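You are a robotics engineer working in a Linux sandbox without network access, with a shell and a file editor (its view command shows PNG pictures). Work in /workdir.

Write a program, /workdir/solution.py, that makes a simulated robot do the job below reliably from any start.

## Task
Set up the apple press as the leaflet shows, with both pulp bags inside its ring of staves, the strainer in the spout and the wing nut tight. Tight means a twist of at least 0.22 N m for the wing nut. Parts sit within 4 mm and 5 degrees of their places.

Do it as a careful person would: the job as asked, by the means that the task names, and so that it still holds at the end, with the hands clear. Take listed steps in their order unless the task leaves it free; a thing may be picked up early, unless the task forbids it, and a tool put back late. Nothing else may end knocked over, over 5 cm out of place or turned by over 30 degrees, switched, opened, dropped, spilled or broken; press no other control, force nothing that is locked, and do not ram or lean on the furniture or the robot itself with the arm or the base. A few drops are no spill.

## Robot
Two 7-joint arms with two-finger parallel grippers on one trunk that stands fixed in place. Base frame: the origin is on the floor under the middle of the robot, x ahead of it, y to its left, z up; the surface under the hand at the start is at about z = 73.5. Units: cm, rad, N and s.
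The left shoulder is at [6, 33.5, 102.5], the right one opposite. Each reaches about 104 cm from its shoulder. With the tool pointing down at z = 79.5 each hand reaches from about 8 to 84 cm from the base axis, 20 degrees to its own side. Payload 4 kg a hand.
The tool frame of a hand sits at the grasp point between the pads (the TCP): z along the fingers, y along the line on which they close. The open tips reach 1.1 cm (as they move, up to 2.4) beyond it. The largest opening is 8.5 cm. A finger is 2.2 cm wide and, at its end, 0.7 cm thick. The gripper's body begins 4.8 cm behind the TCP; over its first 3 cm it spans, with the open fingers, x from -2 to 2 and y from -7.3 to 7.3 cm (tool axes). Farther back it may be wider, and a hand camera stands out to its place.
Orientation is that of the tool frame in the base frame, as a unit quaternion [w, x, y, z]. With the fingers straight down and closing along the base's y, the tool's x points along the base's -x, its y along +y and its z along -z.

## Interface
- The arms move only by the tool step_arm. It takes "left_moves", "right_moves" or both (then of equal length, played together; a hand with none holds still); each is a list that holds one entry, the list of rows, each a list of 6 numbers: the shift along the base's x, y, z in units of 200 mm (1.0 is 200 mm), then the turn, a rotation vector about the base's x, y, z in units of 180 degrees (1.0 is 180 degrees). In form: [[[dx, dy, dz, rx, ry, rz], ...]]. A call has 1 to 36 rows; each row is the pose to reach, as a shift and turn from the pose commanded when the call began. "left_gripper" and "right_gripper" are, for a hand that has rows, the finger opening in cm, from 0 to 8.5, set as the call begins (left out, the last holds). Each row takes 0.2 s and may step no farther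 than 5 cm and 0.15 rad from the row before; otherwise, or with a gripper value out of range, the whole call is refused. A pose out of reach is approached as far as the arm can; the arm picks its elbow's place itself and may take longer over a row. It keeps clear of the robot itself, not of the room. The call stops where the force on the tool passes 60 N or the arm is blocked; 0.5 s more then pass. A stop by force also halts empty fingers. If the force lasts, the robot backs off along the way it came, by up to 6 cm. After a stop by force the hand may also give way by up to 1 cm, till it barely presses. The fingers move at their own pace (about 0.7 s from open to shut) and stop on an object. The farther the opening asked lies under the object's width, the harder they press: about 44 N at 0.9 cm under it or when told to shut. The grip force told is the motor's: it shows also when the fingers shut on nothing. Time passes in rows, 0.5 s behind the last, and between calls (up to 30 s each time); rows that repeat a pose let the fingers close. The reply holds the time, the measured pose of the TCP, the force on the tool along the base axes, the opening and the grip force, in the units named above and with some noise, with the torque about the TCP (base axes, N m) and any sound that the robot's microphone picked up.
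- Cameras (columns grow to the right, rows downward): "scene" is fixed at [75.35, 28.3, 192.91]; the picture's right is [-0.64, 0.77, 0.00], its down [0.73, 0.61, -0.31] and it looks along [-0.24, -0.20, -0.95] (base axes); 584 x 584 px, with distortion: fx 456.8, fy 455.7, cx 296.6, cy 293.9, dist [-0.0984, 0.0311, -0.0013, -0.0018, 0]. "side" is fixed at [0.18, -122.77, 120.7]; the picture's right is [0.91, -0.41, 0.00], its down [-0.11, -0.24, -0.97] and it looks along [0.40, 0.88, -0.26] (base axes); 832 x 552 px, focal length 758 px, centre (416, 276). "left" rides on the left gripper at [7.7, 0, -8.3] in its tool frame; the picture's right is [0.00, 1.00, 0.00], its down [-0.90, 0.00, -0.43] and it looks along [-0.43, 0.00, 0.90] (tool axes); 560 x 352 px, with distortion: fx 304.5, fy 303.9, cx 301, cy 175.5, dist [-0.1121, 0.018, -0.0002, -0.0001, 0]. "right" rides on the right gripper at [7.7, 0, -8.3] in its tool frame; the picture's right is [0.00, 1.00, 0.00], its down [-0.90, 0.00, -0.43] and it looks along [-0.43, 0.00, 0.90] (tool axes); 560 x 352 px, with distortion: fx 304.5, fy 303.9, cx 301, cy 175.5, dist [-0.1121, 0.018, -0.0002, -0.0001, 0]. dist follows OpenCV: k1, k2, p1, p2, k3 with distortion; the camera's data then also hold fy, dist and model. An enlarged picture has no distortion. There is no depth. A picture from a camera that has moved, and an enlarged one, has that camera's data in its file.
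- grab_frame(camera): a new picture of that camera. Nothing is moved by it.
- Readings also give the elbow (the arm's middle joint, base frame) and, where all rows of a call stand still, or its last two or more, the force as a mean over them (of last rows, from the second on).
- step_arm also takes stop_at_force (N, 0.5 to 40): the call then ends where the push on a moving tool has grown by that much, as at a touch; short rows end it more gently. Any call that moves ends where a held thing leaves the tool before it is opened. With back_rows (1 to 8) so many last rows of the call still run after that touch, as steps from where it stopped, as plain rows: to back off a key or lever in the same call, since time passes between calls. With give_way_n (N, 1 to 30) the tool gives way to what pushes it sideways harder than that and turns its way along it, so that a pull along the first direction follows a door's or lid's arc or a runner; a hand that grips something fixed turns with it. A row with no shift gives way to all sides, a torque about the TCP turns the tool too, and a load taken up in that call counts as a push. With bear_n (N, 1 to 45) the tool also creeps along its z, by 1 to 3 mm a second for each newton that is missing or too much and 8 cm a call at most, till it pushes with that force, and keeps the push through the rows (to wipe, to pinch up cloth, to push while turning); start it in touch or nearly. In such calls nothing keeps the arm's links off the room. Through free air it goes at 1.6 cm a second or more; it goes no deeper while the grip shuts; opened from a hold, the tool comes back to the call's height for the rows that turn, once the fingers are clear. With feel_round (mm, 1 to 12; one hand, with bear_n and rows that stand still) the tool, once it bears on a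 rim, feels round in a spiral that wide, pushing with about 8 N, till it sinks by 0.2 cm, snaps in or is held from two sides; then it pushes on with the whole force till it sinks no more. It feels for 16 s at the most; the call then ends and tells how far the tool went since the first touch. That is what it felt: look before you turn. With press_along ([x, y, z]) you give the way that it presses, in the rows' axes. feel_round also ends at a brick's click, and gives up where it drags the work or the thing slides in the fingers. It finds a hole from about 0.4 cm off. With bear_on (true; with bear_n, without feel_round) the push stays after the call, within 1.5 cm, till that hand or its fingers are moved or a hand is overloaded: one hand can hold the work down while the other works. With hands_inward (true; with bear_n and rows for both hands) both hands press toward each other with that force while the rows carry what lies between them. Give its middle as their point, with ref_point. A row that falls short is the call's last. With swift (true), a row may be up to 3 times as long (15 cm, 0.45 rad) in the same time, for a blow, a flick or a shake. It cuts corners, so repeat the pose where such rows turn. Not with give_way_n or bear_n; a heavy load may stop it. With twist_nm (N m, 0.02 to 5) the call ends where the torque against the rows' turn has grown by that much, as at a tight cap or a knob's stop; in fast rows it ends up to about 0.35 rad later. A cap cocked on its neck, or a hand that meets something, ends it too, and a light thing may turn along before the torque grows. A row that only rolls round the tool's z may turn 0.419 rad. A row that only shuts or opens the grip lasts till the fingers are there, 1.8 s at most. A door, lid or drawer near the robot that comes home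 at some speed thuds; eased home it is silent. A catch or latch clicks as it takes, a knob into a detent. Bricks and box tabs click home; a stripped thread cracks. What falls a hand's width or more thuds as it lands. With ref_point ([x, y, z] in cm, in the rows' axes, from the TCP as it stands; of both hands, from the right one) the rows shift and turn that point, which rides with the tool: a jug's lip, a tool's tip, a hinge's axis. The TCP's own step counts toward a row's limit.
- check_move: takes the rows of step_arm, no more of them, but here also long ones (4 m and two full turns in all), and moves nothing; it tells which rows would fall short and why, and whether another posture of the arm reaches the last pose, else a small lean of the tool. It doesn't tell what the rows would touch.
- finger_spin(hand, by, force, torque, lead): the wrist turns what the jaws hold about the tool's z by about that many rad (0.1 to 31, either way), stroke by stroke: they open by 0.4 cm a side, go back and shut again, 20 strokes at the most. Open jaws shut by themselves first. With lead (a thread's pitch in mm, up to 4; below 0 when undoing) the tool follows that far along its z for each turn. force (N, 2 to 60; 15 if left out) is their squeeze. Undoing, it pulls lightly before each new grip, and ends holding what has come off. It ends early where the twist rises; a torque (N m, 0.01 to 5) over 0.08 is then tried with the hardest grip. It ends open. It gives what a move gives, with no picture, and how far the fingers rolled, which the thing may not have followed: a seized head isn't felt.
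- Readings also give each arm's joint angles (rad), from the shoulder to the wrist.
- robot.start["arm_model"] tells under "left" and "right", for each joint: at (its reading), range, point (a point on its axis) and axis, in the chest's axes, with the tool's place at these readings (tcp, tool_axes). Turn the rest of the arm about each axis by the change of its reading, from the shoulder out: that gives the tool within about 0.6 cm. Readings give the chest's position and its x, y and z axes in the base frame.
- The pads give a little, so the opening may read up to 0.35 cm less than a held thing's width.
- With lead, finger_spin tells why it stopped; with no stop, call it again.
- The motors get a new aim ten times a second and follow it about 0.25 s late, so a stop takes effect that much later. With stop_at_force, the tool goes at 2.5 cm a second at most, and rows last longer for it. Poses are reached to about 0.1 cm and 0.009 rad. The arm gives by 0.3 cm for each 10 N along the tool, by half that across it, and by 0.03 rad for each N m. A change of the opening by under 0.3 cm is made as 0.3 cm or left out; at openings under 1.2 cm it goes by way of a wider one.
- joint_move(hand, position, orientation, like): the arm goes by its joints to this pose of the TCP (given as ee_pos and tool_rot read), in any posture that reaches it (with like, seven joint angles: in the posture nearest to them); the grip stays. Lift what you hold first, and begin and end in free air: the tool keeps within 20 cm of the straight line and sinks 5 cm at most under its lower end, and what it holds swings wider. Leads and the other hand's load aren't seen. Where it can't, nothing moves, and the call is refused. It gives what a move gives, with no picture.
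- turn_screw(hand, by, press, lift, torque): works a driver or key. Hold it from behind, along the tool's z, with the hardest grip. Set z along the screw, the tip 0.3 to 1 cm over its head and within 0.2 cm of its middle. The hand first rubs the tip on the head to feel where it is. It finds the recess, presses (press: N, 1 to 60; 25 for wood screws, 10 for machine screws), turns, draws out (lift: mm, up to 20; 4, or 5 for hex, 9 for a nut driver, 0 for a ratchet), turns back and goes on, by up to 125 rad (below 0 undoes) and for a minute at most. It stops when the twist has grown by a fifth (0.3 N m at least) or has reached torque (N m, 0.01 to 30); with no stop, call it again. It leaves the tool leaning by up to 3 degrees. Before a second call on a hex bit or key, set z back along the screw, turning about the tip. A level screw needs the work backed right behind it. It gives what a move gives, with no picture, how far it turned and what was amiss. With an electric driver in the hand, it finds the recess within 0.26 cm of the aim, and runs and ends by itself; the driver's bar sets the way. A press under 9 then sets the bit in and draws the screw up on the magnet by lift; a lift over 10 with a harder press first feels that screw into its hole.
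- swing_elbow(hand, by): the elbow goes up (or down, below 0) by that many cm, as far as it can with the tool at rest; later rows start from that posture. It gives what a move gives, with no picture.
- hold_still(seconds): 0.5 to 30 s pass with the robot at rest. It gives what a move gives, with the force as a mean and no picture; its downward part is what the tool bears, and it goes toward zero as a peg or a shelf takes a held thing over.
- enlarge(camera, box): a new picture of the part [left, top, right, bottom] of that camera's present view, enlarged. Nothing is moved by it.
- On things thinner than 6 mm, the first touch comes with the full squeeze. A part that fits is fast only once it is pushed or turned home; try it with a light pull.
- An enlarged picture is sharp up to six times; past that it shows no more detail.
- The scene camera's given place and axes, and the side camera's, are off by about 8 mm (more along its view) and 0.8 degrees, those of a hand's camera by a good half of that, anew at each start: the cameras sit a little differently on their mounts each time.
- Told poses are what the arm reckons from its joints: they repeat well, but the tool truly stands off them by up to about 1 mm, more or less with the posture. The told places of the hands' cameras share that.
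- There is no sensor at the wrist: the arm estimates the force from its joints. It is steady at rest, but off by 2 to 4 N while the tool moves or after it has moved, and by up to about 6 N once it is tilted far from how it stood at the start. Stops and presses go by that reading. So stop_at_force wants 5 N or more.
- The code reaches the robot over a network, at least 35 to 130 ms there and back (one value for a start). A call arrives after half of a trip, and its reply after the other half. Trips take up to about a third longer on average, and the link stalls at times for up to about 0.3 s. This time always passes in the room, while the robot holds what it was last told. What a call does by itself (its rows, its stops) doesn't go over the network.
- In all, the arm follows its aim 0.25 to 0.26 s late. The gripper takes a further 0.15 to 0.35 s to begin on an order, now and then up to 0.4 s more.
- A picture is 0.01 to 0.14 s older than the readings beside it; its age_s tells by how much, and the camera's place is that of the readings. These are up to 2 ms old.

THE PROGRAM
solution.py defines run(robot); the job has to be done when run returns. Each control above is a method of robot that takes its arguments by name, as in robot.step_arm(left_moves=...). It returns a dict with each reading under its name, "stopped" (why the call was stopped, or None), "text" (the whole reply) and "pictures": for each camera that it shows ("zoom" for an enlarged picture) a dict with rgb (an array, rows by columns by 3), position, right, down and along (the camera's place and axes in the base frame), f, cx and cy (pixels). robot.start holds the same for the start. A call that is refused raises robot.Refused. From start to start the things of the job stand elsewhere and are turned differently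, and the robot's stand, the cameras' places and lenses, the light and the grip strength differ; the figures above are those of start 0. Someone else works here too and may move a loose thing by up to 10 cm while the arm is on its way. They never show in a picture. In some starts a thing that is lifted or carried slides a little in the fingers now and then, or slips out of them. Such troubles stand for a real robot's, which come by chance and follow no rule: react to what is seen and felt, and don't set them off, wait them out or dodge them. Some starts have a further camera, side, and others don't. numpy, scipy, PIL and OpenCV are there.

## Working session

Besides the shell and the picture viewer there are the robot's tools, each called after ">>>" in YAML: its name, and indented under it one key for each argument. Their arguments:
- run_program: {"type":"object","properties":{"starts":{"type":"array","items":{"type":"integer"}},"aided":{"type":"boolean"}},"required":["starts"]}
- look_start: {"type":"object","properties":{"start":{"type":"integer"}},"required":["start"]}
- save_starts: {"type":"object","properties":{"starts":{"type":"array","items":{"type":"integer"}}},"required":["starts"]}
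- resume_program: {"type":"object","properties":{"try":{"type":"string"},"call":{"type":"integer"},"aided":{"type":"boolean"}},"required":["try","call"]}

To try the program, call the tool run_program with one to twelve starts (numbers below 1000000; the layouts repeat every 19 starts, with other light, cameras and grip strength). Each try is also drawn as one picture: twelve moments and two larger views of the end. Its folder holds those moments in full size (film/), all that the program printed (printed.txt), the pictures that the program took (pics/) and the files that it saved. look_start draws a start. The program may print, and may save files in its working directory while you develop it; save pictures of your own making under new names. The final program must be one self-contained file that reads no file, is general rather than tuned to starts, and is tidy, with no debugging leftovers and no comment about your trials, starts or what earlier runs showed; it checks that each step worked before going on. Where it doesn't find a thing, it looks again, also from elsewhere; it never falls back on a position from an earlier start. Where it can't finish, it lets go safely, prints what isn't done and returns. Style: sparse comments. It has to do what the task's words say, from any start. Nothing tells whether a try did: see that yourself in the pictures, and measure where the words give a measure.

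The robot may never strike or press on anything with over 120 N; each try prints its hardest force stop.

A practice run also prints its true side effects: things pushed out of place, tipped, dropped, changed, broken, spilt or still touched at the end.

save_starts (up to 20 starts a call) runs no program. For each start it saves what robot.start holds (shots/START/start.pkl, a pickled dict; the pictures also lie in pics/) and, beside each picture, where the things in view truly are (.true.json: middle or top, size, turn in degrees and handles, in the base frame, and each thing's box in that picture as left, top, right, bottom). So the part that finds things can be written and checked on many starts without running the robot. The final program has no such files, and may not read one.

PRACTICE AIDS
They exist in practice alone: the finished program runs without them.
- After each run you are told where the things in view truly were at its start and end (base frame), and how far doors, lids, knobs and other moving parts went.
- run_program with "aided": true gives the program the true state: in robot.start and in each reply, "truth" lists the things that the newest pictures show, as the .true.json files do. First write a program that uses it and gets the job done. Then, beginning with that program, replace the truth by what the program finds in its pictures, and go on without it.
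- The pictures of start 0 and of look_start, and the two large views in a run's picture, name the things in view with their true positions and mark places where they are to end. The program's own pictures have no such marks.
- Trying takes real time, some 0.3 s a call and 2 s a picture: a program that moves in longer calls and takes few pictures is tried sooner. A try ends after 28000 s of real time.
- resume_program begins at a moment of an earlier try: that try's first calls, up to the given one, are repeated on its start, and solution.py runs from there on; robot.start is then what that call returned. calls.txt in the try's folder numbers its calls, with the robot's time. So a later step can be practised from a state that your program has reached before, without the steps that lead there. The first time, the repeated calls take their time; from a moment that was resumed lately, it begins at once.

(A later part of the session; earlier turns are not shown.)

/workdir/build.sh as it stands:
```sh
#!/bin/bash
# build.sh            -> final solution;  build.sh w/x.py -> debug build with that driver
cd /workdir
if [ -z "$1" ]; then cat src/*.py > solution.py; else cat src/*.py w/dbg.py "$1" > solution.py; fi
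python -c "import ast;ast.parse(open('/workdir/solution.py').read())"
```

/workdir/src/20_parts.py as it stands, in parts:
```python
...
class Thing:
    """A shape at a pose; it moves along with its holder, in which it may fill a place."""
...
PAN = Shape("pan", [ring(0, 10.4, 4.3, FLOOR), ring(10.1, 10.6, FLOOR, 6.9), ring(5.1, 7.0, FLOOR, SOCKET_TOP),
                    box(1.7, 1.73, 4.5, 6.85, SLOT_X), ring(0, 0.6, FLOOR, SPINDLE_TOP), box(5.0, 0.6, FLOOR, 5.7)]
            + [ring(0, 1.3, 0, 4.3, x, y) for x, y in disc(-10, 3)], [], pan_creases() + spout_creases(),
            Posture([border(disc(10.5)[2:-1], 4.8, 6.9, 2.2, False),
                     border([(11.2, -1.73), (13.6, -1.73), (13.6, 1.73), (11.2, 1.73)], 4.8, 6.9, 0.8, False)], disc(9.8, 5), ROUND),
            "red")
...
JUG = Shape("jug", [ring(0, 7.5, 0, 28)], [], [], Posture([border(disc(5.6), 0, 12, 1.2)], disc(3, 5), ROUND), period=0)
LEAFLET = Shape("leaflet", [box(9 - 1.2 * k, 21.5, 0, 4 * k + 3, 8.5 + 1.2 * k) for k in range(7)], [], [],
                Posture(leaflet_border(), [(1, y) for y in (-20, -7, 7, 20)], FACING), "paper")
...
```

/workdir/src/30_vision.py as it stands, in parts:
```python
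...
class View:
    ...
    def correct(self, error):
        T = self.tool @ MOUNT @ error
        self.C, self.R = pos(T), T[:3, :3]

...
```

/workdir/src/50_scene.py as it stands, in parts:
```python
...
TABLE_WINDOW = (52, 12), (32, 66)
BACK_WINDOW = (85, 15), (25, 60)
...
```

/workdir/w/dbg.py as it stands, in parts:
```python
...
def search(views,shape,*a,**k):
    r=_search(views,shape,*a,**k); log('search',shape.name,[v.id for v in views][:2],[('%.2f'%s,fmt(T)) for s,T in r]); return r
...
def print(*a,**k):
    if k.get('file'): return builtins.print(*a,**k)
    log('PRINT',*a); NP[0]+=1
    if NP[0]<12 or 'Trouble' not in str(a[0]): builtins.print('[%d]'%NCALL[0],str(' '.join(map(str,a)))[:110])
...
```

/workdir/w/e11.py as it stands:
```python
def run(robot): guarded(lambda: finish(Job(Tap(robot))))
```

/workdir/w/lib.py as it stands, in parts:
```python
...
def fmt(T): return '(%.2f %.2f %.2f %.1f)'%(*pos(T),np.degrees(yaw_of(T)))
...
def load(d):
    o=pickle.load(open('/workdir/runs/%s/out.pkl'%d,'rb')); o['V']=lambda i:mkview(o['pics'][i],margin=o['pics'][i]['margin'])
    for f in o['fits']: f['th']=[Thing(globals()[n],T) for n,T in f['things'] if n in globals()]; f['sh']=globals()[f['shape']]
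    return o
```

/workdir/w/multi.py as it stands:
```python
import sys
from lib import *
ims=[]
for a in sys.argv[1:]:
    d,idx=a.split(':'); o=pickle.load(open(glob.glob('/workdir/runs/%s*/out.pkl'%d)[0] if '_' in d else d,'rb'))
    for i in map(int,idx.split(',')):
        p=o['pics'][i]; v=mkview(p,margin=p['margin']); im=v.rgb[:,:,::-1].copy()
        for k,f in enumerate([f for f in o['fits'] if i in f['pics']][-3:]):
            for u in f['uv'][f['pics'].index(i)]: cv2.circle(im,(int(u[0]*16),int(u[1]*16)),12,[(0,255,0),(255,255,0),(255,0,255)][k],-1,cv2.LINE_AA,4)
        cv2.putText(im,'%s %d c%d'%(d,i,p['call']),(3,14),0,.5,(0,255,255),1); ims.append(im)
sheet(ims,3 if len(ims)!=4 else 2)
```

```bash
cd /workdir/w; cat > s22.py <<'E'
from lib import *
import sys
class Dummy: pass
for d in sorted(glob.glob('../runs/033_*')):
    o=load(d[8:]); vs=[o['V'](i) for i in range(9)]
    r=search(vs,PAN,*TABLE_WINDOW); print(d[8:],'%.2f'%r[0][0],fmt(r[0][1]),end=' | ')
    st=list(o['extra']['marks'].values())[0][1]
    for i,v in enumerate(vs): v.correct(st['err']['right' if i<3 else 'left'])
    th=[Thing(PAN,r[0][1])]
    for sh in (LEAFLET,JUG):
        f=search(vs,sh,*BACK_WINDOW,th); print(sh.name,['%.2f %s'%(s,fmt(T)) for s,T in f[:1]],end=' ')
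    print()
E
python s22.py; grep -h "search" ../runs/033_start*/log.txt | grep -v "search pan" | awk '{n=$3; if($4!~/^\[/)n=n" "$4; match($0,/\(\x27[0-9.]+/); s=substr($0,RSTART+2,4); if(substr($1,2)+0<110) a[n]=a[n]" "s} END{for(k in a)print k,a[k]}' | cut -c1-150
```

```text
033_start80 0.83 (51.15 12.27 73.50 179.2) | leaflet ['0.83 (71.89 -13.73 73.50 7.5)'] jug ['0.49 (85.90 58.53 73.50 0.0)'] 
033_start81 0.89 (45.61 13.86 73.50 94.5) | leaflet ['0.82 (70.11 -15.58 73.50 10.0)'] jug ['0.52 (80.83 59.01 73.50 0.0)'] 
033_start82 0.92 (53.61 3.34 73.50 -170.5) | leaflet ['0.82 (72.51 -13.61 73.50 8.5)'] jug ['0.50 (86.53 49.65 73.50 0.0)'] 
033_start83 0.80 (68.87 3.08 73.50 174.5) | leaflet ['0.96 (90.29 -10.71 73.50 -8.5)'] jug ['0.36 (66.92 -18.35 73.50 0.0)'] 
033_start84 0.86 (55.62 4.14 73.50 176.0) | leaflet ['0.83 (71.62 -9.11 73.50 -4.5)'] jug ['0.51 (85.88 48.99 73.50 0.0)'] 
033_start85 0.80 (62.65 0.68 73.50 -169.5) | leaflet ['0.78 (85.73 -23.64 73.50 2.5)'] jug ['0.73 (96.17 43.46 73.50 0.0)'] 
033_start86 0.69 (52.13 8.82 73.50 170.5) | leaflet ['0.87 (71.60 -17.55 73.50 -11.5)'] jug ['0.49 (86.28 53.62 73.50 0.0)'] 
033_start87 0.82 (62.41 8.68 73.50 2.5) | leaflet ['0.92 (83.46 -22.71 73.50 -6.0)'] jug ['0.41 (89.55 -24.10 73.50 0.0)'] 
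033_start88 0.79 (57.23 -1.28 73.50 -173.1) | leaflet ['0.83 (79.09 -26.71 73.50 -11.5)'] jug ['0.66 (91.14 43.38 73.50 0.0)'] 
033_start89 0.77 (66.29 13.44 73.50 177.5) | leaflet ['0.80 (81.99 -5.45 73.50 -4.0)'] jug ['0.50 (95.63 59.07 73.50 0.0)'] 
block  1.00 1.00 1.00 1.00 1.00 1.00 1.00 0.97 1.00 1.00
wing nut  0.99 0.96 0.95 1.00 0.98 0.98 1.00 0.99 1.00 1.00
plate  0.97 0.94 0.95 1.00 1.00 1.00 1.00 1.00 1.00 0.91
pulp bag  1.00 1.00 1.00 1.00 0.94 0.92 1.00 0.98 1.00 1.00 1.00 1.00 0.99 0.98 1.00 0.98 1.00 1.00 1.00 0.93
leaflet  0.83 0.82 0.82 0.96 0.83 0.74 0.87 0.91 0.83 0.80
hoop  0.61 0.70 0.76 0.62 0.74 0.78 0.64 0.65 0.77 0.65
jug  0.52 0.54 0.50 0.38 0.53 0.76 0.48 0.36 0.68 0.53
rack  0.79 0.72 0.82 0.81 0.79 0.72 0.74 0.69 0.84 0.80 0.93 0.87 0.82 0.77 0.70 0.70 0.86 0.85 0.73 0.67
tray  1.00 1.00 0.91 0.96 0.99 1.00 0.92 0.89 1.00 0.94
```

```bash
cd /workdir; ./build.sh w/e11.py; python - <<'E'
import json,glob
d=json.load(open(sorted(glob.glob('/workdir/shots/0/**/*scene*.true.json',recursive=True))[0]))
print([ (x['name']) for x in (d if isinstance(d,list) else d.get('things',d))][:40])
E
cd w; python multi.py 033_start87:5,6 033_start83:5,6 033_start80:5,6
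```

```text
['apple press pan', 'beech stave', 'beech stave', 'beech stave', 'beech stave', 'beech stave', 'beech stave', 'beech stave', 'beech stave', 'beech stave', 'beech stave', 'beech stave', 'beech stave', 'apple pulp bag', 'apple pulp bag', 'spout strainer']
```

View /workdir/w/a.png

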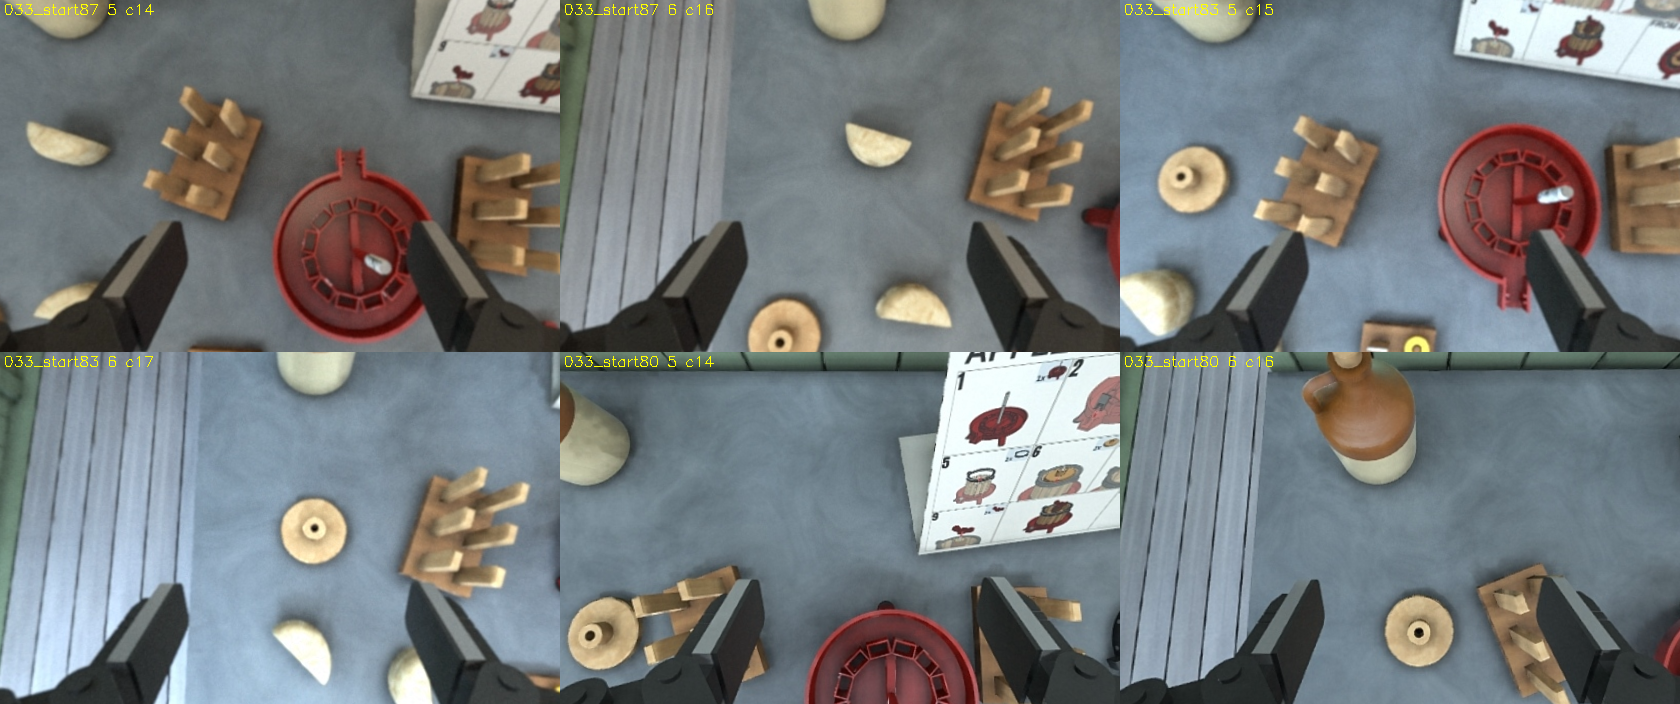

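>>> run_program:
  starts: [90,91,92,93,94,95,96,97,98,99]

```text
start 90: the program ran to its end; ended at 1224 s after 524 calls; force stops 0; side effects: none; picture: runs/034_start90/film.png
truly, at the start (base frame, cm): apple press pan middle [49.6, 13.1, 83.4], turned -97.0 degrees; beech stave middle [43.8, 35.7, 79.6], turned 4.0 degrees; beech stave middle [49.2, 36.1, 79.6], turned 4.0 degrees; beech stave middle [54.5, 36.4, 79.6], turned 4.0 degrees; beech stave middle [44.1, 30.5, 79.6], turned 4.0 degrees; beech stave middle [49.5, 30.9, 79.6], turned 4.0 degrees; beech stave middle [54.9, 31.2, 79.6], turned 4.0 degrees; beech stave middle [45.1, -2.9, 79.6], turned 0.0 degrees; beech stave middle [50.5, -2.9, 79.6], turned 0.0 degrees; beech stave middle [55.9, -2.9, 79.6], turned 0.0 degrees; beech stave middle [45.1, -8.1, 79.6], turned 0.0 degrees; beech stave middle [50.5, -8.1, 79.6], turned 0.0 degrees; beech stave middle [55.9, -8.1, 79.6], turned 0.0 degrees; apple pulp bag middle [33.8, 48.4, 76.5], turned -33.0 degrees; apple pulp bag middle [49.6, 47.5, 76.5], turned 75.0 degrees; spout strainer middle [33.0, 34.5, 75.8], turned -93.0 degrees
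truly, at the end (base frame, cm): apple press pan middle [49.6, 13.1, 83.4], turned -97.0 degrees; beech stave middle [45.3, 15.2, 84.0], turned 67.0 degrees; beech stave middle [44.9, 12.2, 84.0], turned 97.0 degrees; beech stave middle [53.1, 18.4, 84.0], turned -22.0 degrees; beech stave middle [47.2, 17.7, 84.0], turned 37.0 degrees; beech stave middle [50.1, 18.8, 84.0], turned 7.0 degrees; beech stave middle [48.5, 7.4, 84.0], turned -22.0 degrees; beech stave middle [55.5, 16.6, 84.0], turned 128.0 degrees; beech stave middle [56.8, 13.7, 84.0], turned 98.0 degrees; beech stave middle [56.4, 10.7, 84.0], turned 67.0 degrees; beech stave middle [46.1, 9.3, 84.0], turned 128.0 degrees; beech stave middle [51.6, 7.0, 84.0], turned 8.0 degrees; beech stave middle [54.5, 8.2, 84.0], turned -143.0 degrees; apple pulp bag middle [51.2, 15.9, 81.5], turned 82.0 degrees; apple pulp bag middle [50.3, 10.2, 81.5], turned -96.0 degrees; spout strainer middle [38.9, 14.5, 80.4], turned -97.0 degrees
[522] done

start 91: the program ran to its end; ended at 1256 s after 526 calls; force stops 0; side effects: none; picture: runs/034_start91/film.png
truly, at the start (base frame, cm): apple press pan middle [63.2, 16.6, 83.4], turned -96.0 degrees; beech stave middle [54.5, 38.5, 79.6], turned -1.0 degrees; beech stave middle [59.9, 38.4, 79.6], turned -1.0 degrees; beech stave middle [65.3, 38.3, 79.6], turned -1.0 degrees; beech stave middle [54.4, 33.3, 79.6], turned -1.0 degrees; beech stave middle [59.8, 33.2, 79.6], turned -1.0 degrees; beech stave middle [65.2, 33.1, 79.6], turned -1.0 degrees; beech stave middle [50.0, -6.4, 79.6], turned 31.0 degrees; beech stave middle [54.6, -3.7, 79.6], turned 31.0 degrees; beech stave middle [59.3, -0.9, 79.6], turned 31.0 degrees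; beech stave middle [52.6, -10.9, 79.6], turned 31.0 degrees; beech stave middle [57.3, -8.2, 79.6], turned 31.0 degrees; beech stave middle [61.9, -5.4, 79.6], turned 31.0 degrees; apple pulp bag middle [46.5, 51.9, 76.5], turned -156.0 degrees; apple pulp bag middle [55.0, 62.2, 76.5], turned -180.0 degrees; spout strainer middle [43.5, 38.8, 75.8], turned -79.0 degrees
truly, at the end (base frame, cm): apple press pan middle [63.2, 16.6, 83.4], turned -96.0 degrees; beech stave middle [58.5, 15.6, 84.0], turned 99.0 degrees; beech stave middle [62.2, 10.9, 84.0], turned -21.0 degrees; beech stave middle [68.1, 11.8, 84.0], turned -141.0 degrees; beech stave middle [58.8, 18.7, 84.0], turned -111.0 degrees; beech stave middle [63.5, 22.4, 84.0], turned 9.0 degrees; beech stave middle [69.1, 20.3, 84.0], turned 129.0 degrees; beech stave middle [60.7, 21.2, 84.0], turned -141.0 degrees; beech stave middle [66.6, 22.1, 84.0], turned 159.0 degrees; beech stave middle [70.3, 17.4, 84.0], turned -81.0 degrees; beech stave middle [59.7, 12.7, 84.0], turned 129.0 degrees; beech stave middle [65.3, 10.6, 84.0], turned 9.0 degrees; beech stave middle [70.0, 14.3, 84.0], turned 69.0 degrees; apple pulp bag middle [64.9, 19.3, 81.5], turned 81.0 degrees; apple pulp bag middle [64.2, 13.6, 81.5], turned -96.0 degrees; spout strainer middle [52.4, 17.9, 80.4], turned -96.0 degrees
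[521] done

start 92: the program ran to its end; ended at 1584 s after 644 calls; force stops 0; side effects: none; picture: runs/034_start92/film.png
truly, at the start (base frame, cm): apple press pan middle [65.0, 12.9, 83.4], turned -85.0 degrees; beech stave middle [60.4, 37.7, 79.6], turned -8.0 degrees; beech stave middle [65.7, 36.9, 79.6], turned -8.0 degrees; beech stave middle [71.0, 36.1, 79.6], turned -8.0 degrees; beech stave middle [59.6, 32.6, 79.6], turned -8.0 degrees; beech stave middle [64.9, 31.8, 79.6], turned -8.0 degrees; beech stave middle [70.3, 31.0, 79.6], turned -8.0 degrees; beech stave middle [59.4, -4.1, 79.6], turned -4.0 degrees; beech stave middle [64.7, -4.4, 79.6], turned -4.0 degrees; beech stave middle [70.1, -4.8, 79.6], turned -4.0 degrees; beech stave middle [59.0, -9.2, 79.6], turned -4.0 degrees; beech stave middle [64.4, -9.6, 79.6], turned -4.0 degrees; beech stave middle [69.8, -10.0, 79.6], turned -4.0 degrees; apple pulp bag middle [57.1, 56.9, 76.5], turned 71.0 degrees; apple pulp bag middle [42.0, 49.3, 76.5], turned 131.0 degrees; spout strainer middle [51.4, 36.6, 75.8], turned -90.0 degrees
truly, at the end (base frame, cm): apple press pan middle [65.0, 12.9, 83.4], turned -85.0 degrees; beech stave middle [65.1, 7.1, 84.0], turned -10.0 degrees; beech stave middle [68.2, 7.3, 84.0], turned 20.0 degrees; beech stave middle [72.0, 11.9, 84.0], turned -100.0 degrees; beech stave middle [67.2, 18.9, 84.0], turned -10.0 degrees; beech stave middle [70.0, 17.6, 84.0], turned -40.0 degrees; beech stave middle [71.8, 15.0, 84.0], turned -70.0 degrees; beech stave middle [61.6, 16.8, 84.0], turned 51.0 degrees; beech stave middle [64.2, 18.6, 84.0], turned 20.0 degrees; beech stave middle [70.7, 9.1, 84.0], turned 50.0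 degrees; beech stave middle [60.3, 14.1, 84.0], turned -100.0 degrees; beech stave middle [60.5, 11.0, 84.0], turned -70.0 degrees; beech stave middle [62.3, 8.4, 84.0], turned -41.0 degrees; apple pulp bag middle [65.9, 15.9, 81.5], turned 94.0 degrees; apple pulp bag middle [66.5, 10.1, 81.5], turned -85.0 degrees; spout strainer middle [54.2, 11.9, 80.4], turned 95.0 degrees
[374] Trouble: the pan does not take the stave
[418] Trouble: the hoop has been moved
[636] done

start 93: the program ran to its end; ended at 1463 s after 610 calls; force stops 0; side effects: none; picture: runs/034_start93/film.png
truly, at the start (base frame, cm): apple press pan middle [60.6, 16.2, 83.4], turned 89.0 degrees; beech stave middle [54.4, 40.6, 79.6], turned -7.0 degrees; beech stave middle [59.8, 39.9, 79.6], turned -7.0 degrees; beech stave middle [65.2, 39.2, 79.6], turned -7.0 degrees; beech stave middle [53.8, 35.4, 79.6], turned -7.0 degrees; beech stave middle [59.2, 34.8, 79.6], turned -7.0 degrees; beech stave middle [64.5, 34.1, 79.6], turned -7.0 degrees; beech stave middle [52.1, -6.0, 79.6], turned 15.0 degrees; beech stave middle [57.3, -4.6, 79.6], turned 15.0 degrees; beech stave middle [62.5, -3.2, 79.6], turned 15.0 degrees; beech stave middle [53.5, -11.0, 79.6], turned 15.0 degrees; beech stave middle [58.7, -9.6, 79.6], turned 15.0 degrees; beech stave middle [63.9, -8.2, 79.6], turned 15.0 degrees; apple pulp bag middle [49.7, 49.3, 76.5], turned 107.0 degrees; apple pulp bag middle [45.9, 63.4, 76.5], turned 63.0 degrees; spout strainer middle [42.5, 32.1, 75.8], turned -93.0 degrees
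truly, at the end (base frame, cm): apple press pan middle [60.6, 16.2, 83.4], turned 89.0 degrees; beech stave middle [57.7, 10.5, 84.0], turned -16.0 degrees; beech stave middle [60.8, 10.4, 84.0], turned -166.0 degrees; beech stave middle [65.2, 14.6, 84.0], turned -106.0 degrees; beech stave middle [61.1, 22.0, 84.0], turned -16.0 degrees; beech stave middle [63.8, 20.4, 84.0], turned -46.0 degrees; beech stave middle [65.2, 17.7, 84.0], turned -76.0 degrees; beech stave middle [55.3, 20.6, 84.0], turned 43.0 degrees; beech stave middle [58.0, 22.1, 84.0], turned -166.0 degrees; beech stave middle [63.6, 11.9, 84.0], turned 43.0 degrees; beech stave middle [53.7, 18.0, 84.0], turned 73.0 degrees; beech stave middle [53.6, 14.8, 84.0], turned -77.0 degrees; beech stave middle [55.1, 12.1, 84.0], turned -46.0 degrees; apple pulp bag middle [59.6, 19.2, 81.5], turned 87.0 degrees; apple pulp bag middle [59.3, 13.4, 81.5], turned -91.0 degrees; spout strainer middle [71.4, 16.0, 80.4], turned -91.0 degrees
[158] Trouble: the pulp bag did not stay in its place
[605] done

start 94: the program ran to its end; ended at 1346 s after 553 calls; force stops 0; side effects: none; picture: runs/034_start94/film.png
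truly, at the start (base frame, cm): apple press pan middle [64.3, 1.6, 83.4], turned -89.0 degrees; beech stave middle [58.9, 24.6, 79.6], turned -6.0 degrees; beech stave middle [64.3, 24.0, 79.6], turned -6.0 degrees; beech stave middle [69.7, 23.5, 79.6], turned -6.0 degrees; beech stave middle [58.4, 19.4, 79.6], turned -6.0 degrees; beech stave middle [63.7, 18.9, 79.6], turned -6.0 degrees; beech stave middle [69.1, 18.3, 79.6], turned -6.0 degrees; beech stave middle [61.6, -14.8, 79.6], turned 5.0 degrees; beech stave middle [67.0, -14.4, 79.6], turned 5.0 degrees; beech stave middle [72.4, -13.9, 79.6], turned 5.0 degrees; beech stave middle [62.0, -20.0, 79.6], turned 5.0 degrees; beech stave middle [67.4, -19.5, 79.6], turned 5.0 degrees; beech stave middle [72.8, -19.1, 79.6], turned 5.0 degrees; apple pulp bag middle [51.0, 36.7, 76.5], turned -177.0 degrees; apple pulp bag middle [53.3, 49.5, 76.5], turned -110.0 degrees; spout strainer middle [51.7, 21.9, 75.8], turned -89.0 degrees
truly, at the end (base frame, cm): apple press pan middle [64.3, 1.6, 83.4], turned -89.0 degrees; beech stave middle [59.7, -0.1, 84.0], turned 106.0 degrees; beech stave middle [63.8, 7.4, 84.0], turned 16.0 degrees; beech stave middle [69.6, 5.9, 84.0], turned -44.0 degrees; beech stave middle [61.3, -2.7, 84.0], turned -44.0 degrees; beech stave middle [66.9, 7.4, 84.0], turned -14.0 degrees; beech stave middle [71.2, 3.3, 84.0], turned -74.0 degrees; beech stave middle [61.1, 5.7, 84.0], turned 46.0 degrees; beech stave middle [67.1, -4.2, 84.0], turned 16.0 degrees; beech stave middle [71.3, 0.2, 84.0], turned 76.0 degrees; beech stave middle [59.7, 3.0, 84.0], turned 76.0 degrees; beech stave middle [64.0, -4.2, 84.0], turned -14.0 degrees; beech stave middle [69.8, -2.6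, 84.0], turned 46.0 degrees; apple pulp bag middle [65.7, -1.3, 81.5], turned -86.0 degrees; apple pulp bag middle [65.6, 4.5, 81.5], turned 89.0 degrees; spout strainer middle [53.5, 1.4, 80.4], turned 91.0 degrees
[547] done

start 95: the program ran to its end; ended at 1399 s after 552 calls; force stops 0; side effects: none; picture: runs/034_start95/film.png
truly, at the start (base frame, cm): apple press pan middle [54.5, 2.1, 83.4], turned -90.0 degrees; beech stave middle [46.2, 31.7, 79.6], turned 6.0 degrees; beech stave middle [51.5, 32.3, 79.6], turned 6.0 degrees; beech stave middle [56.9, 32.9, 79.6], turned 6.0 degrees; beech stave middle [46.8, 26.5, 79.6], turned 6.0 degrees; beech stave middle [52.1, 27.1, 79.6], turned 6.0 degrees; beech stave middle [57.5, 27.7, 79.6], turned 6.0 degrees; beech stave middle [34.9, -14.0, 79.6], turned 1.0 degrees; beech stave middle [40.3, -13.9, 79.6], turned 1.0 degrees; beech stave middle [45.7, -13.8, 79.6], turned 1.0 degrees; beech stave middle [35.0, -19.2, 79.6], turned 1.0 degrees; beech stave middle [40.4, -19.1, 79.6], turned 1.0 degrees; beech stave middle [45.8, -19.0, 79.6], turned 1.0 degrees; apple pulp bag middle [34.2, 8.1, 76.5], turned 154.0 degrees; apple pulp bag middle [33.6, 53.8, 76.5], turned 16.0 degrees; spout strainer middle [34.6, 27.8, 75.8], turned -95.0 degrees
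truly, at the end (base frame, cm): apple press pan middle [54.5, 2.1, 83.4], turned -90.0 degrees; beech stave middle [51.5, 6.3, 84.0], turned 45.0 degrees; beech stave middle [57.3, -3.7, 84.0], turned 15.0 degrees; beech stave middle [61.5, 3.6, 84.0], turned -75.0 degrees; beech stave middle [54.2, -3.7, 84.0], turned -15.0 degrees; beech stave middle [60.0, 6.3, 84.0], turned -45.0 degrees; beech stave middle [61.5, 0.6, 84.0], turned -105.0 degrees; beech stave middle [54.2, 7.9, 84.0], turned -165.0 degrees; beech stave middle [51.5, -2.1, 84.0], turned 135.0 degrees; beech stave middle [59.9, -2.1, 84.0], turned -135.0 degrees; beech stave middle [50.0, 3.6, 84.0], turned -105.0 degrees; beech stave middle [49.9, 0.5, 84.0], turned 105.0 degrees; beech stave middle [57.3, 7.9, 84.0], turned 165.0 degrees; apple pulp bag middle [55.8, -0.8, 81.5], turned -89.0 degrees; apple pulp bag middle [55.9, 4.9, 81.5], turned 88.0 degrees; spout strainer middle [43.7, 2.2, 80.4], turned 90.0 degrees
[105] Trouble: the pulp bag has been moved
[551] done

start 96: the program ran to its end; ended at 1854 s after 809 calls; force stops 0; side effects: none; picture: runs/034_start96/film.png
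truly, at the start (base frame, cm): apple press pan middle [55.6, 8.3, 83.4], turned -89.0 degrees; beech stave middle [49.2, 37.0, 79.6], turned -10.0 degrees; beech stave middle [54.5, 36.1, 79.6], turned -10.0 degrees; beech stave middle [59.8, 35.2, 79.6], turned -10.0 degrees; beech stave middle [48.3, 31.9, 79.6], turned -10.0 degrees; beech stave middle [53.6, 31.0, 79.6], turned -10.0 degrees; beech stave middle [59.0, 30.1, 79.6], turned -10.0 degrees; beech stave middle [46.8, -8.7, 79.6], turned -5.0 degrees; beech stave middle [52.2, -9.2, 79.6], turned -5.0 degrees; beech stave middle [57.5, -9.6, 79.6], turned -5.0 degrees; beech stave middle [46.3, -13.9, 79.6], turned -5.0 degrees; beech stave middle [51.7, -14.4, 79.6], turned -5.0 degrees; beech stave middle [57.1, -14.8, 79.6], turned -5.0 degrees; apple pulp bag middle [74.4, 44.7, 76.5], turned 99.0 degrees; apple pulp bag middle [77.5, 31.7, 76.5], turned 54.0 degrees; spout strainer middle [37.0, 34.1, 75.8], turned -78.0 degrees
truly, at the end (base frame, cm): apple press pan middle [55.6, 8.3, 83.4], turned -89.0 degrees; beech stave middle [55.3, 2.5, 84.0], turned -14.0 degrees; beech stave middle [58.5, 2.5, 84.0], turned 16.0 degrees; beech stave middle [62.6, 6.8, 84.0], turned -104.0 degrees; beech stave middle [58.3, 14.1, 84.0], turned -14.0 degrees; beech stave middle [61.0, 12.6, 84.0], turned -44.0 degrees; beech stave middle [62.6, 10.0, 84.0], turned -74.0 degrees; beech stave middle [52.5, 12.4, 84.0], turned 46.0 degrees; beech stave middle [55.2, 14.1, 84.0], turned 16.0 degrees; beech stave middle [61.1, 4.1, 84.0], turned 46.0 degrees; beech stave middle [51.0, 9.7, 84.0], turned -104.0 degrees; beech stave middle [51.1, 6.6, 84.0], turned 106.0 degrees; beech stave middle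 [52.6, 4.0, 84.0], turned -44.0 degrees; apple pulp bag middle [56.9, 5.4, 81.5], turned -92.0 degrees; apple pulp bag middle [56.9, 11.2, 81.5], turned 88.0 degrees; spout strainer middle [44.8, 8.1, 80.4], turned -89.0 degrees
[109] Trouble: the pan does not take the strainer
[115] Trouble: the strainer slipped out of the fingers
[197] Trouble: the pan does not take the strainer
[267] Trouble: the pan does not take the strainer
[269] Trouble: the strainer slipped out of the fingers
[631] Trouble: the block slipped out of the fingers
[805] done

start 97: the program ran to its end; ended at 1266 s after 514 calls; force stops 0; side effects: none; picture: runs/034_start97/film.png
truly, at the start (base frame, cm): apple press pan middle [53.0, 4.7, 83.4], turned -97.0 degrees; beech stave middle [49.4, 26.2, 79.6], turned -1.0 degrees; beech stave middle [54.8, 26.0, 79.6], turned -1.0 degrees; beech stave middle [60.2, 25.9, 79.6], turned -1.0 degrees; beech stave middle [49.3, 21.0, 79.6], turned -1.0 degrees; beech stave middle [54.7, 20.8, 79.6], turned -1.0 degrees; beech stave middle [60.1, 20.7, 79.6], turned -1.0 degrees; beech stave middle [38.8, -12.5, 79.6], turned 2.0 degrees; beech stave middle [44.2, -12.3, 79.6], turned 2.0 degrees; beech stave middle [49.6, -12.2, 79.6], turned 2.0 degrees; beech stave middle [39.0, -17.7, 79.6], turned 2.0 degrees; beech stave middle [44.4, -17.5, 79.6], turned 2.0 degrees; beech stave middle [49.8, -17.4, 79.6], turned 2.0 degrees; apple pulp bag middle [30.9, 35.7, 76.5], turned -60.0 degrees; apple pulp bag middle [44.6, 45.8, 76.5], turned 163.0 degrees; spout strainer middle [41.1, 28.3, 75.8], turned -93.0 degrees
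truly, at the end (base frame, cm): apple press pan middle [53.1, 4.7, 83.4], turned -97.0 degrees; beech stave middle [56.4, 10.2, 84.0], turned -22.0 degrees; beech stave middle [55.1, -1.3, 84.0], turned -172.0 degrees; beech stave middle [57.9, -0.1, 84.0], turned -142.0 degrees; beech stave middle [52.1, -0.9, 84.0], turned -22.0 degrees; beech stave middle [60.2, 5.4, 84.0], turned -82.0 degrees; beech stave middle [59.8, 2.4, 84.0], turned -112.0 degrees; beech stave middle [50.6, 9.3, 84.0], turned 38.0 degrees; beech stave middle [53.4, 10.5, 84.0], turned 8.0 degrees; beech stave middle [59.0, 8.3, 84.0], turned 128.0 degrees; beech stave middle [48.7, 6.8, 84.0], turned -112.0 degrees; beech stave middle [48.3, 3.7, 84.0], turned -81.0 degrees; beech stave middle [49.6, 0.9, 84.0], turned -52.0 degrees; apple pulp bag middle [54.7, 7.4, 81.5], turned 82.0 degrees; apple pulp bag middle [53.9, 1.7, 81.5], turned -95.0 degrees; spout strainer middle [42.3, 6.0, 80.4], turned 83.0 degrees
[513] done

start 98: the program ran to its end; ended at 1469 s after 604 calls; force stops 0; side effects: none; picture: runs/034_start98/film.png
truly, at the start (base frame, cm): apple press pan middle [55.5, 10.6, 83.4], turned -94.0 degrees; beech stave middle [53.9, 32.7, 79.6], turned 12.0 degrees; beech stave middle [59.2, 33.9, 79.6], turned 12.0 degrees; beech stave middle [64.5, 35.0, 79.6], turned 12.0 degrees; beech stave middle [55.0, 27.6, 79.6], turned 12.0 degrees; beech stave middle [60.3, 28.8, 79.6], turned 12.0 degrees; beech stave middle [65.6, 30.0, 79.6], turned 12.0 degrees; beech stave middle [54.3, -6.6, 79.6], turned 7.0 degrees; beech stave middle [59.6, -6.0, 79.6], turned 7.0 degrees; beech stave middle [65.0, -5.3, 79.6], turned 7.0 degrees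; beech stave middle [54.9, -11.8, 79.6], turned 7.0 degrees; beech stave middle [60.3, -11.1, 79.6], turned 7.0 degrees; beech stave middle [65.6, -10.5, 79.6], turned 7.0 degrees; apple pulp bag middle [65.9, 44.7, 76.5], turned 102.0 degrees; apple pulp bag middle [54.3, 46.6, 76.5], turned -47.0 degrees; spout strainer middle [43.1, 36.0, 75.8], turned -128.0 degrees
truly, at the end (base frame, cm): apple press pan middle [55.5, 10.6, 83.4], turned -94.0 degrees; beech stave middle [54.7, 4.9, 84.0], turned -19.0 degrees; beech stave middle [57.8, 4.6, 84.0], turned -169.0 degrees; beech stave middle [60.6, 6.0, 84.0], turned -139.0 degrees; beech stave middle [61.2, 14.4, 84.0], turned -49.0 degrees; beech stave middle [62.5, 11.6, 84.0], turned -79.0 degrees; beech stave middle [62.3, 8.5, 84.0], turned -109.0 degrees; beech stave middle [52.8, 15.0, 84.0], turned 41.0 degrees; beech stave middle [55.5, 16.4, 84.0], turned 11.0 degrees; beech stave middle [58.6, 16.1, 84.0], turned -19.0 degrees; beech stave middle [51.0, 12.4, 84.0], turned 71.0 degrees; beech stave middle [50.8, 9.4, 84.0], turned -79.0 degrees; beech stave middle [52.2, 6.6, 84.0], turned -49.0 degrees; apple pulp bag middle [56.8, 13.3, 81.5], turned 84.0 degrees; apple pulp bag middle [56.6, 7.6, 81.5], turned -91.0 degrees; spout strainer middle [44.7, 11.3, 80.4], turned 86.0 degrees
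[135] Trouble: the pulp bag slipped out of the fingers
[392] Trouble: the hoop has been moved
[601] done

start 99: the program ran to its end; ended at 1327 s after 540 calls; force stops 0; side effects: none; picture: runs/034_start99/film.png
truly, at the start (base frame, cm): apple press pan middle [50.0, 12.5, 83.4], turned -91.0 degrees; beech stave middle [52.6, 37.2, 79.6], turned 21.0 degrees; beech stave middle [57.7, 39.1, 79.6], turned 21.0 degrees; beech stave middle [62.7, 41.0, 79.6], turned 21.0 degrees; beech stave middle [54.5, 32.3, 79.6], turned 21.0 degrees; beech stave middle [59.5, 34.2, 79.6], turned 21.0 degrees; beech stave middle [64.6, 36.1, 79.6], turned 21.0 degrees; beech stave middle [51.1, -2.8, 79.6], turned -1.0 degrees; beech stave middle [56.5, -2.8, 79.6], turned -1.0 degrees; beech stave middle [61.9, -2.9, 79.6], turned -1.0 degrees; beech stave middle [51.0, -8.0, 79.6], turned -1.0 degrees; beech stave middle [56.4, -8.0, 79.6], turned -1.0 degrees; beech stave middle [61.8, -8.1, 79.6], turned -1.0 degrees; apple pulp bag middle [35.8, 51.4, 76.5], turned 0.0 degrees; apple pulp bag middle [41.0, 63.9, 76.5], turned 38.0 degrees; spout strainer middle [42.7, 34.4, 75.8], turned -100.0 degrees
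truly, at the end (base frame, cm): apple press pan middle [50.0, 12.5, 83.4], turned -91.0 degrees; beech stave middle [49.6, 6.7, 84.0], turned -15.0 degrees; beech stave middle [52.7, 6.7, 84.0], turned -165.0 degrees; beech stave middle [55.4, 8.2, 84.0], turned 44.0 degrees; beech stave middle [55.5, 16.7, 84.0], turned -45.0 degrees; beech stave middle [57.0, 14.0, 84.0], turned -75.0 degrees; beech stave middle [56.9, 10.9, 84.0], turned -105.0 degrees; beech stave middle [47.0, 16.7, 84.0], turned -136.0 degrees; beech stave middle [49.7, 18.3, 84.0], turned -165.0 degrees; beech stave middle [52.8, 18.3, 84.0], turned 164.0 degrees; beech stave middle [45.4, 14.1, 84.0], turned 75.0 degrees; beech stave middle [45.4, 11.0, 84.0], turned 105.0 degrees; beech stave middle [46.9, 8.3, 84.0], turned 135.0 degrees; apple pulp bag middle [51.3, 15.3, 81.5], turned 87.0 degrees; apple pulp bag middle [51.2, 9.6, 81.5], turned -88.0 degrees; spout strainer middle [39.2, 12.6, 80.4], turned 89.0 degrees
[331] Trouble: the hoop has been moved
[539] done
```

```bash
cd /workdir/w; cat > ends.py <<'E'
import sys,glob,cv2,numpy as np
ims=[]
for d in sorted(glob.glob('/workdir/runs/%s_start*'%sys.argv[1])):
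    f=glob.glob(d+'/side_end.png')
    if f:
        im=cv2.imread(f[0]); h,w=im.shape[:2]; im=im[:,(w-h)//2:(w+h)//2]; im=cv2.resize(im,(400,400),interpolation=cv2.INTER_AREA)
    else: im=np.zeros((400,400,3),np.uint8)
    cv2.putText(im,d.split('start')[-1],(3,18),0,.7,(0,255,255),2); ims.append(im)
while len(ims)%5: ims.append(0*ims[0])
cv2.imwrite('a.png',np.vstack([np.hstack(ims[i:i+5]) for i in range(0,len(ims),5)]))
E
python ends.py 034; cd ..; grep -E "PLAN|PRINT|LOCATED|LOWERED|HOLD" runs/034_start96/log.txt | head -64 | cut -c1-150 | grep -v "HOLD.*0\.[89][0-9] *\] (dz[^)]*) $"
```

```text
[65] PLAN strainer left cost 0.4 w 2.6 g 2 tray (37.22 34.12 78.85 y-167.8 t10.0) pull [0. 0.] -> pan (45.12 8.15 83.45 y-179.1 t10.0) slack 0
[78] HOLD strainer pic 29 [0.91 0.9 ] (dz0.07 x0.00 p0.0 y-0.0) 
[80] LOWERED strainer short 1.97 offset [-0. -0.  0.]
[86] LOWERED strainer short 2.00 offset [ 0.03 -0.01  0.  ]
[91] LOWERED strainer short 1.99 offset [ 0.02 -0.02  0.  ]
[97] LOWERED strainer short 2.04 offset [ 0.04 -0.    0.  ]
[99] HOLD strainer pic 33 [0.99 0.9 ] (dz0.04 x0.01 p0.7 y-0.0) 
[101] LOWERED strainer short 2.05 offset [ 0.05 -0.01  0.  ]
[103] HOLD strainer pic 34 [0.95 0.9 ] (dz-0.01 x-0.01 p-0.6 y-0.0) 
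[108] LOWERED strainer short 2.05 offset [ 0.03 -0.    0.  ]
[109] PRINT Trouble: the pan does not take the strainer
[112] HOLD strainer pic 35 [0.97 0.12] (dz0.01 x0.01 p0.1 y0.0) 
[114] LOWERED strainer short 1.34 offset [0.13 0.05 0.  ]
[115] PRINT Trouble: the strainer slipped out of the fingers
[126] LOCATED pan (56.82 8.25 73.50 y-179.2 t0.0) [55.62  8.23 83.35] table
[150] LOCATED strainer (37.22 34.30 75.50 y-29.7 t88.1) [38.17 35.94 75.44] table
[150] PLAN strainer left cost 3.7 w 2.6 g 5 table (39.51 38.48 76.23 y-132.8 t62.1) pull [0. 0.] -> pan (43.94 8.07 83.24 y-179.2 t30.0) slack 0
[162] HOLD strainer pic 54 [0.8  0.71] (dz-0.03 x-0.00 p0.7 y-0.0) 
[165] LOWERED strainer short 1.79 offset [0. 0. 0.]
[167] HOLD strainer pic 56 [0.73 0.9 ] (dz0.01 x0.01 p-2.6 y-0.0) SLID(dz0.12 x0.04 p-4.8 y-0.0)
[172] LOWERED strainer short 1.78 offset [0. 0. 0.]
[174] HOLD strainer pic 58 [1.  0.9] (dz0.01 x0.01 p-1.6 y0.0) 
[179] LOWERED strainer short 1.97 offset [-0.01  0.08  0.  ]
[184] LOWERED strainer short 1.95 offset [-0.    0.08  0.  ]
[191] LOWERED strainer short 1.81 offset [0.04 0.08 0.  ]
[193] HOLD strainer pic 61 [1.  0.9] (dz0.00 x-0.00 p0.0 y-0.0) 
[196] LOWERED strainer short 1.93 offset [-0.03  0.04  0.  ]
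[197] PRINT Trouble: the pan does not take the strainer
[202] HOLD strainer pic 62 [1.  0.9] (dz0.07 x-0.09 p-2.0 y0.2) 
[204] LOWERED strainer short -0.03 offset [0. 0. 0.]
[219] LOCATED pan (56.81 8.26 73.50 y-179.2 t0.0) [55.61  8.24 83.35] table
[219] PLAN strainer left cost 4.6 w 2.6 g 7 table (39.38 38.29 76.49 y-129.3 t52.2) pull [0. 0.] -> pan (43.67 8.07 83.06 y-179.2 t40.0) slack 0
[231] HOLD strainer pic 70 [0.9  0.91] (dz0.01 x0.03 p1.3 y-0.0) SLID(dz0.01 x0.04 p-3.9 y0.0)
[234] LOWERED strainer short 1.78 offset [0. 0. 0.]
[240] LOWERED strainer short 1.76 offset [0. 0. 0.]
[247] LOWERED strainer short 1.89 offset [0. 0. 0.]
[253] LOWERED strainer short 1.90 offset [0. 0. 0.]
[260] LOWERED strainer short 1.91 offset [0. 0. 0.]
[266] LOWERED strainer short 1.78 offset [0. 0. 0.]
[267] PRINT Trouble: the pan does not take the strainer
[269] PRINT Trouble: the strainer slipped out of the fingers
[281] LOCATED pan (56.83 8.29 73.50 y-179.2 t0.0) [55.63  8.28 83.35] table
[297] LOCATED strainer (33.79 2.88 73.65 y-67.1 t90.0) [32.04  2.14 73.65] table
[297] PLAN strainer left cost 8.7 w 2.6 g 21 table (29.72 1.16 75.85 y22.9 t50.0) pull [0. 0.] -> pan (42.63 8.10 82.92 y-179.2 t40.0) slack 0.8
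[312] LOWERED strainer short 1.07 offset [0. 0. 0.]
[320] LOWERED strainer short 1.08 offset [0. 0. 0.]
[328] LOWERED strainer short 1.09 offset [0. 0. 0.]
[334] LOWERED strainer short 0.00 offset [0. 0. 0.]
[337] PLAN pulp bag left cost 3.1 w 3.9 g 17 table (75.23 33.36 79.82 y144.2 t20.0) pull [0. 0.] -> pan (54.01 11.10 84.82 y-179.2 t20.0) slack 0
[350] HOLD pulp bag pic 106 [0.9  0.8  0.78 0.61] (dz0.07 x0.02 p2.3 y2.1) 
```

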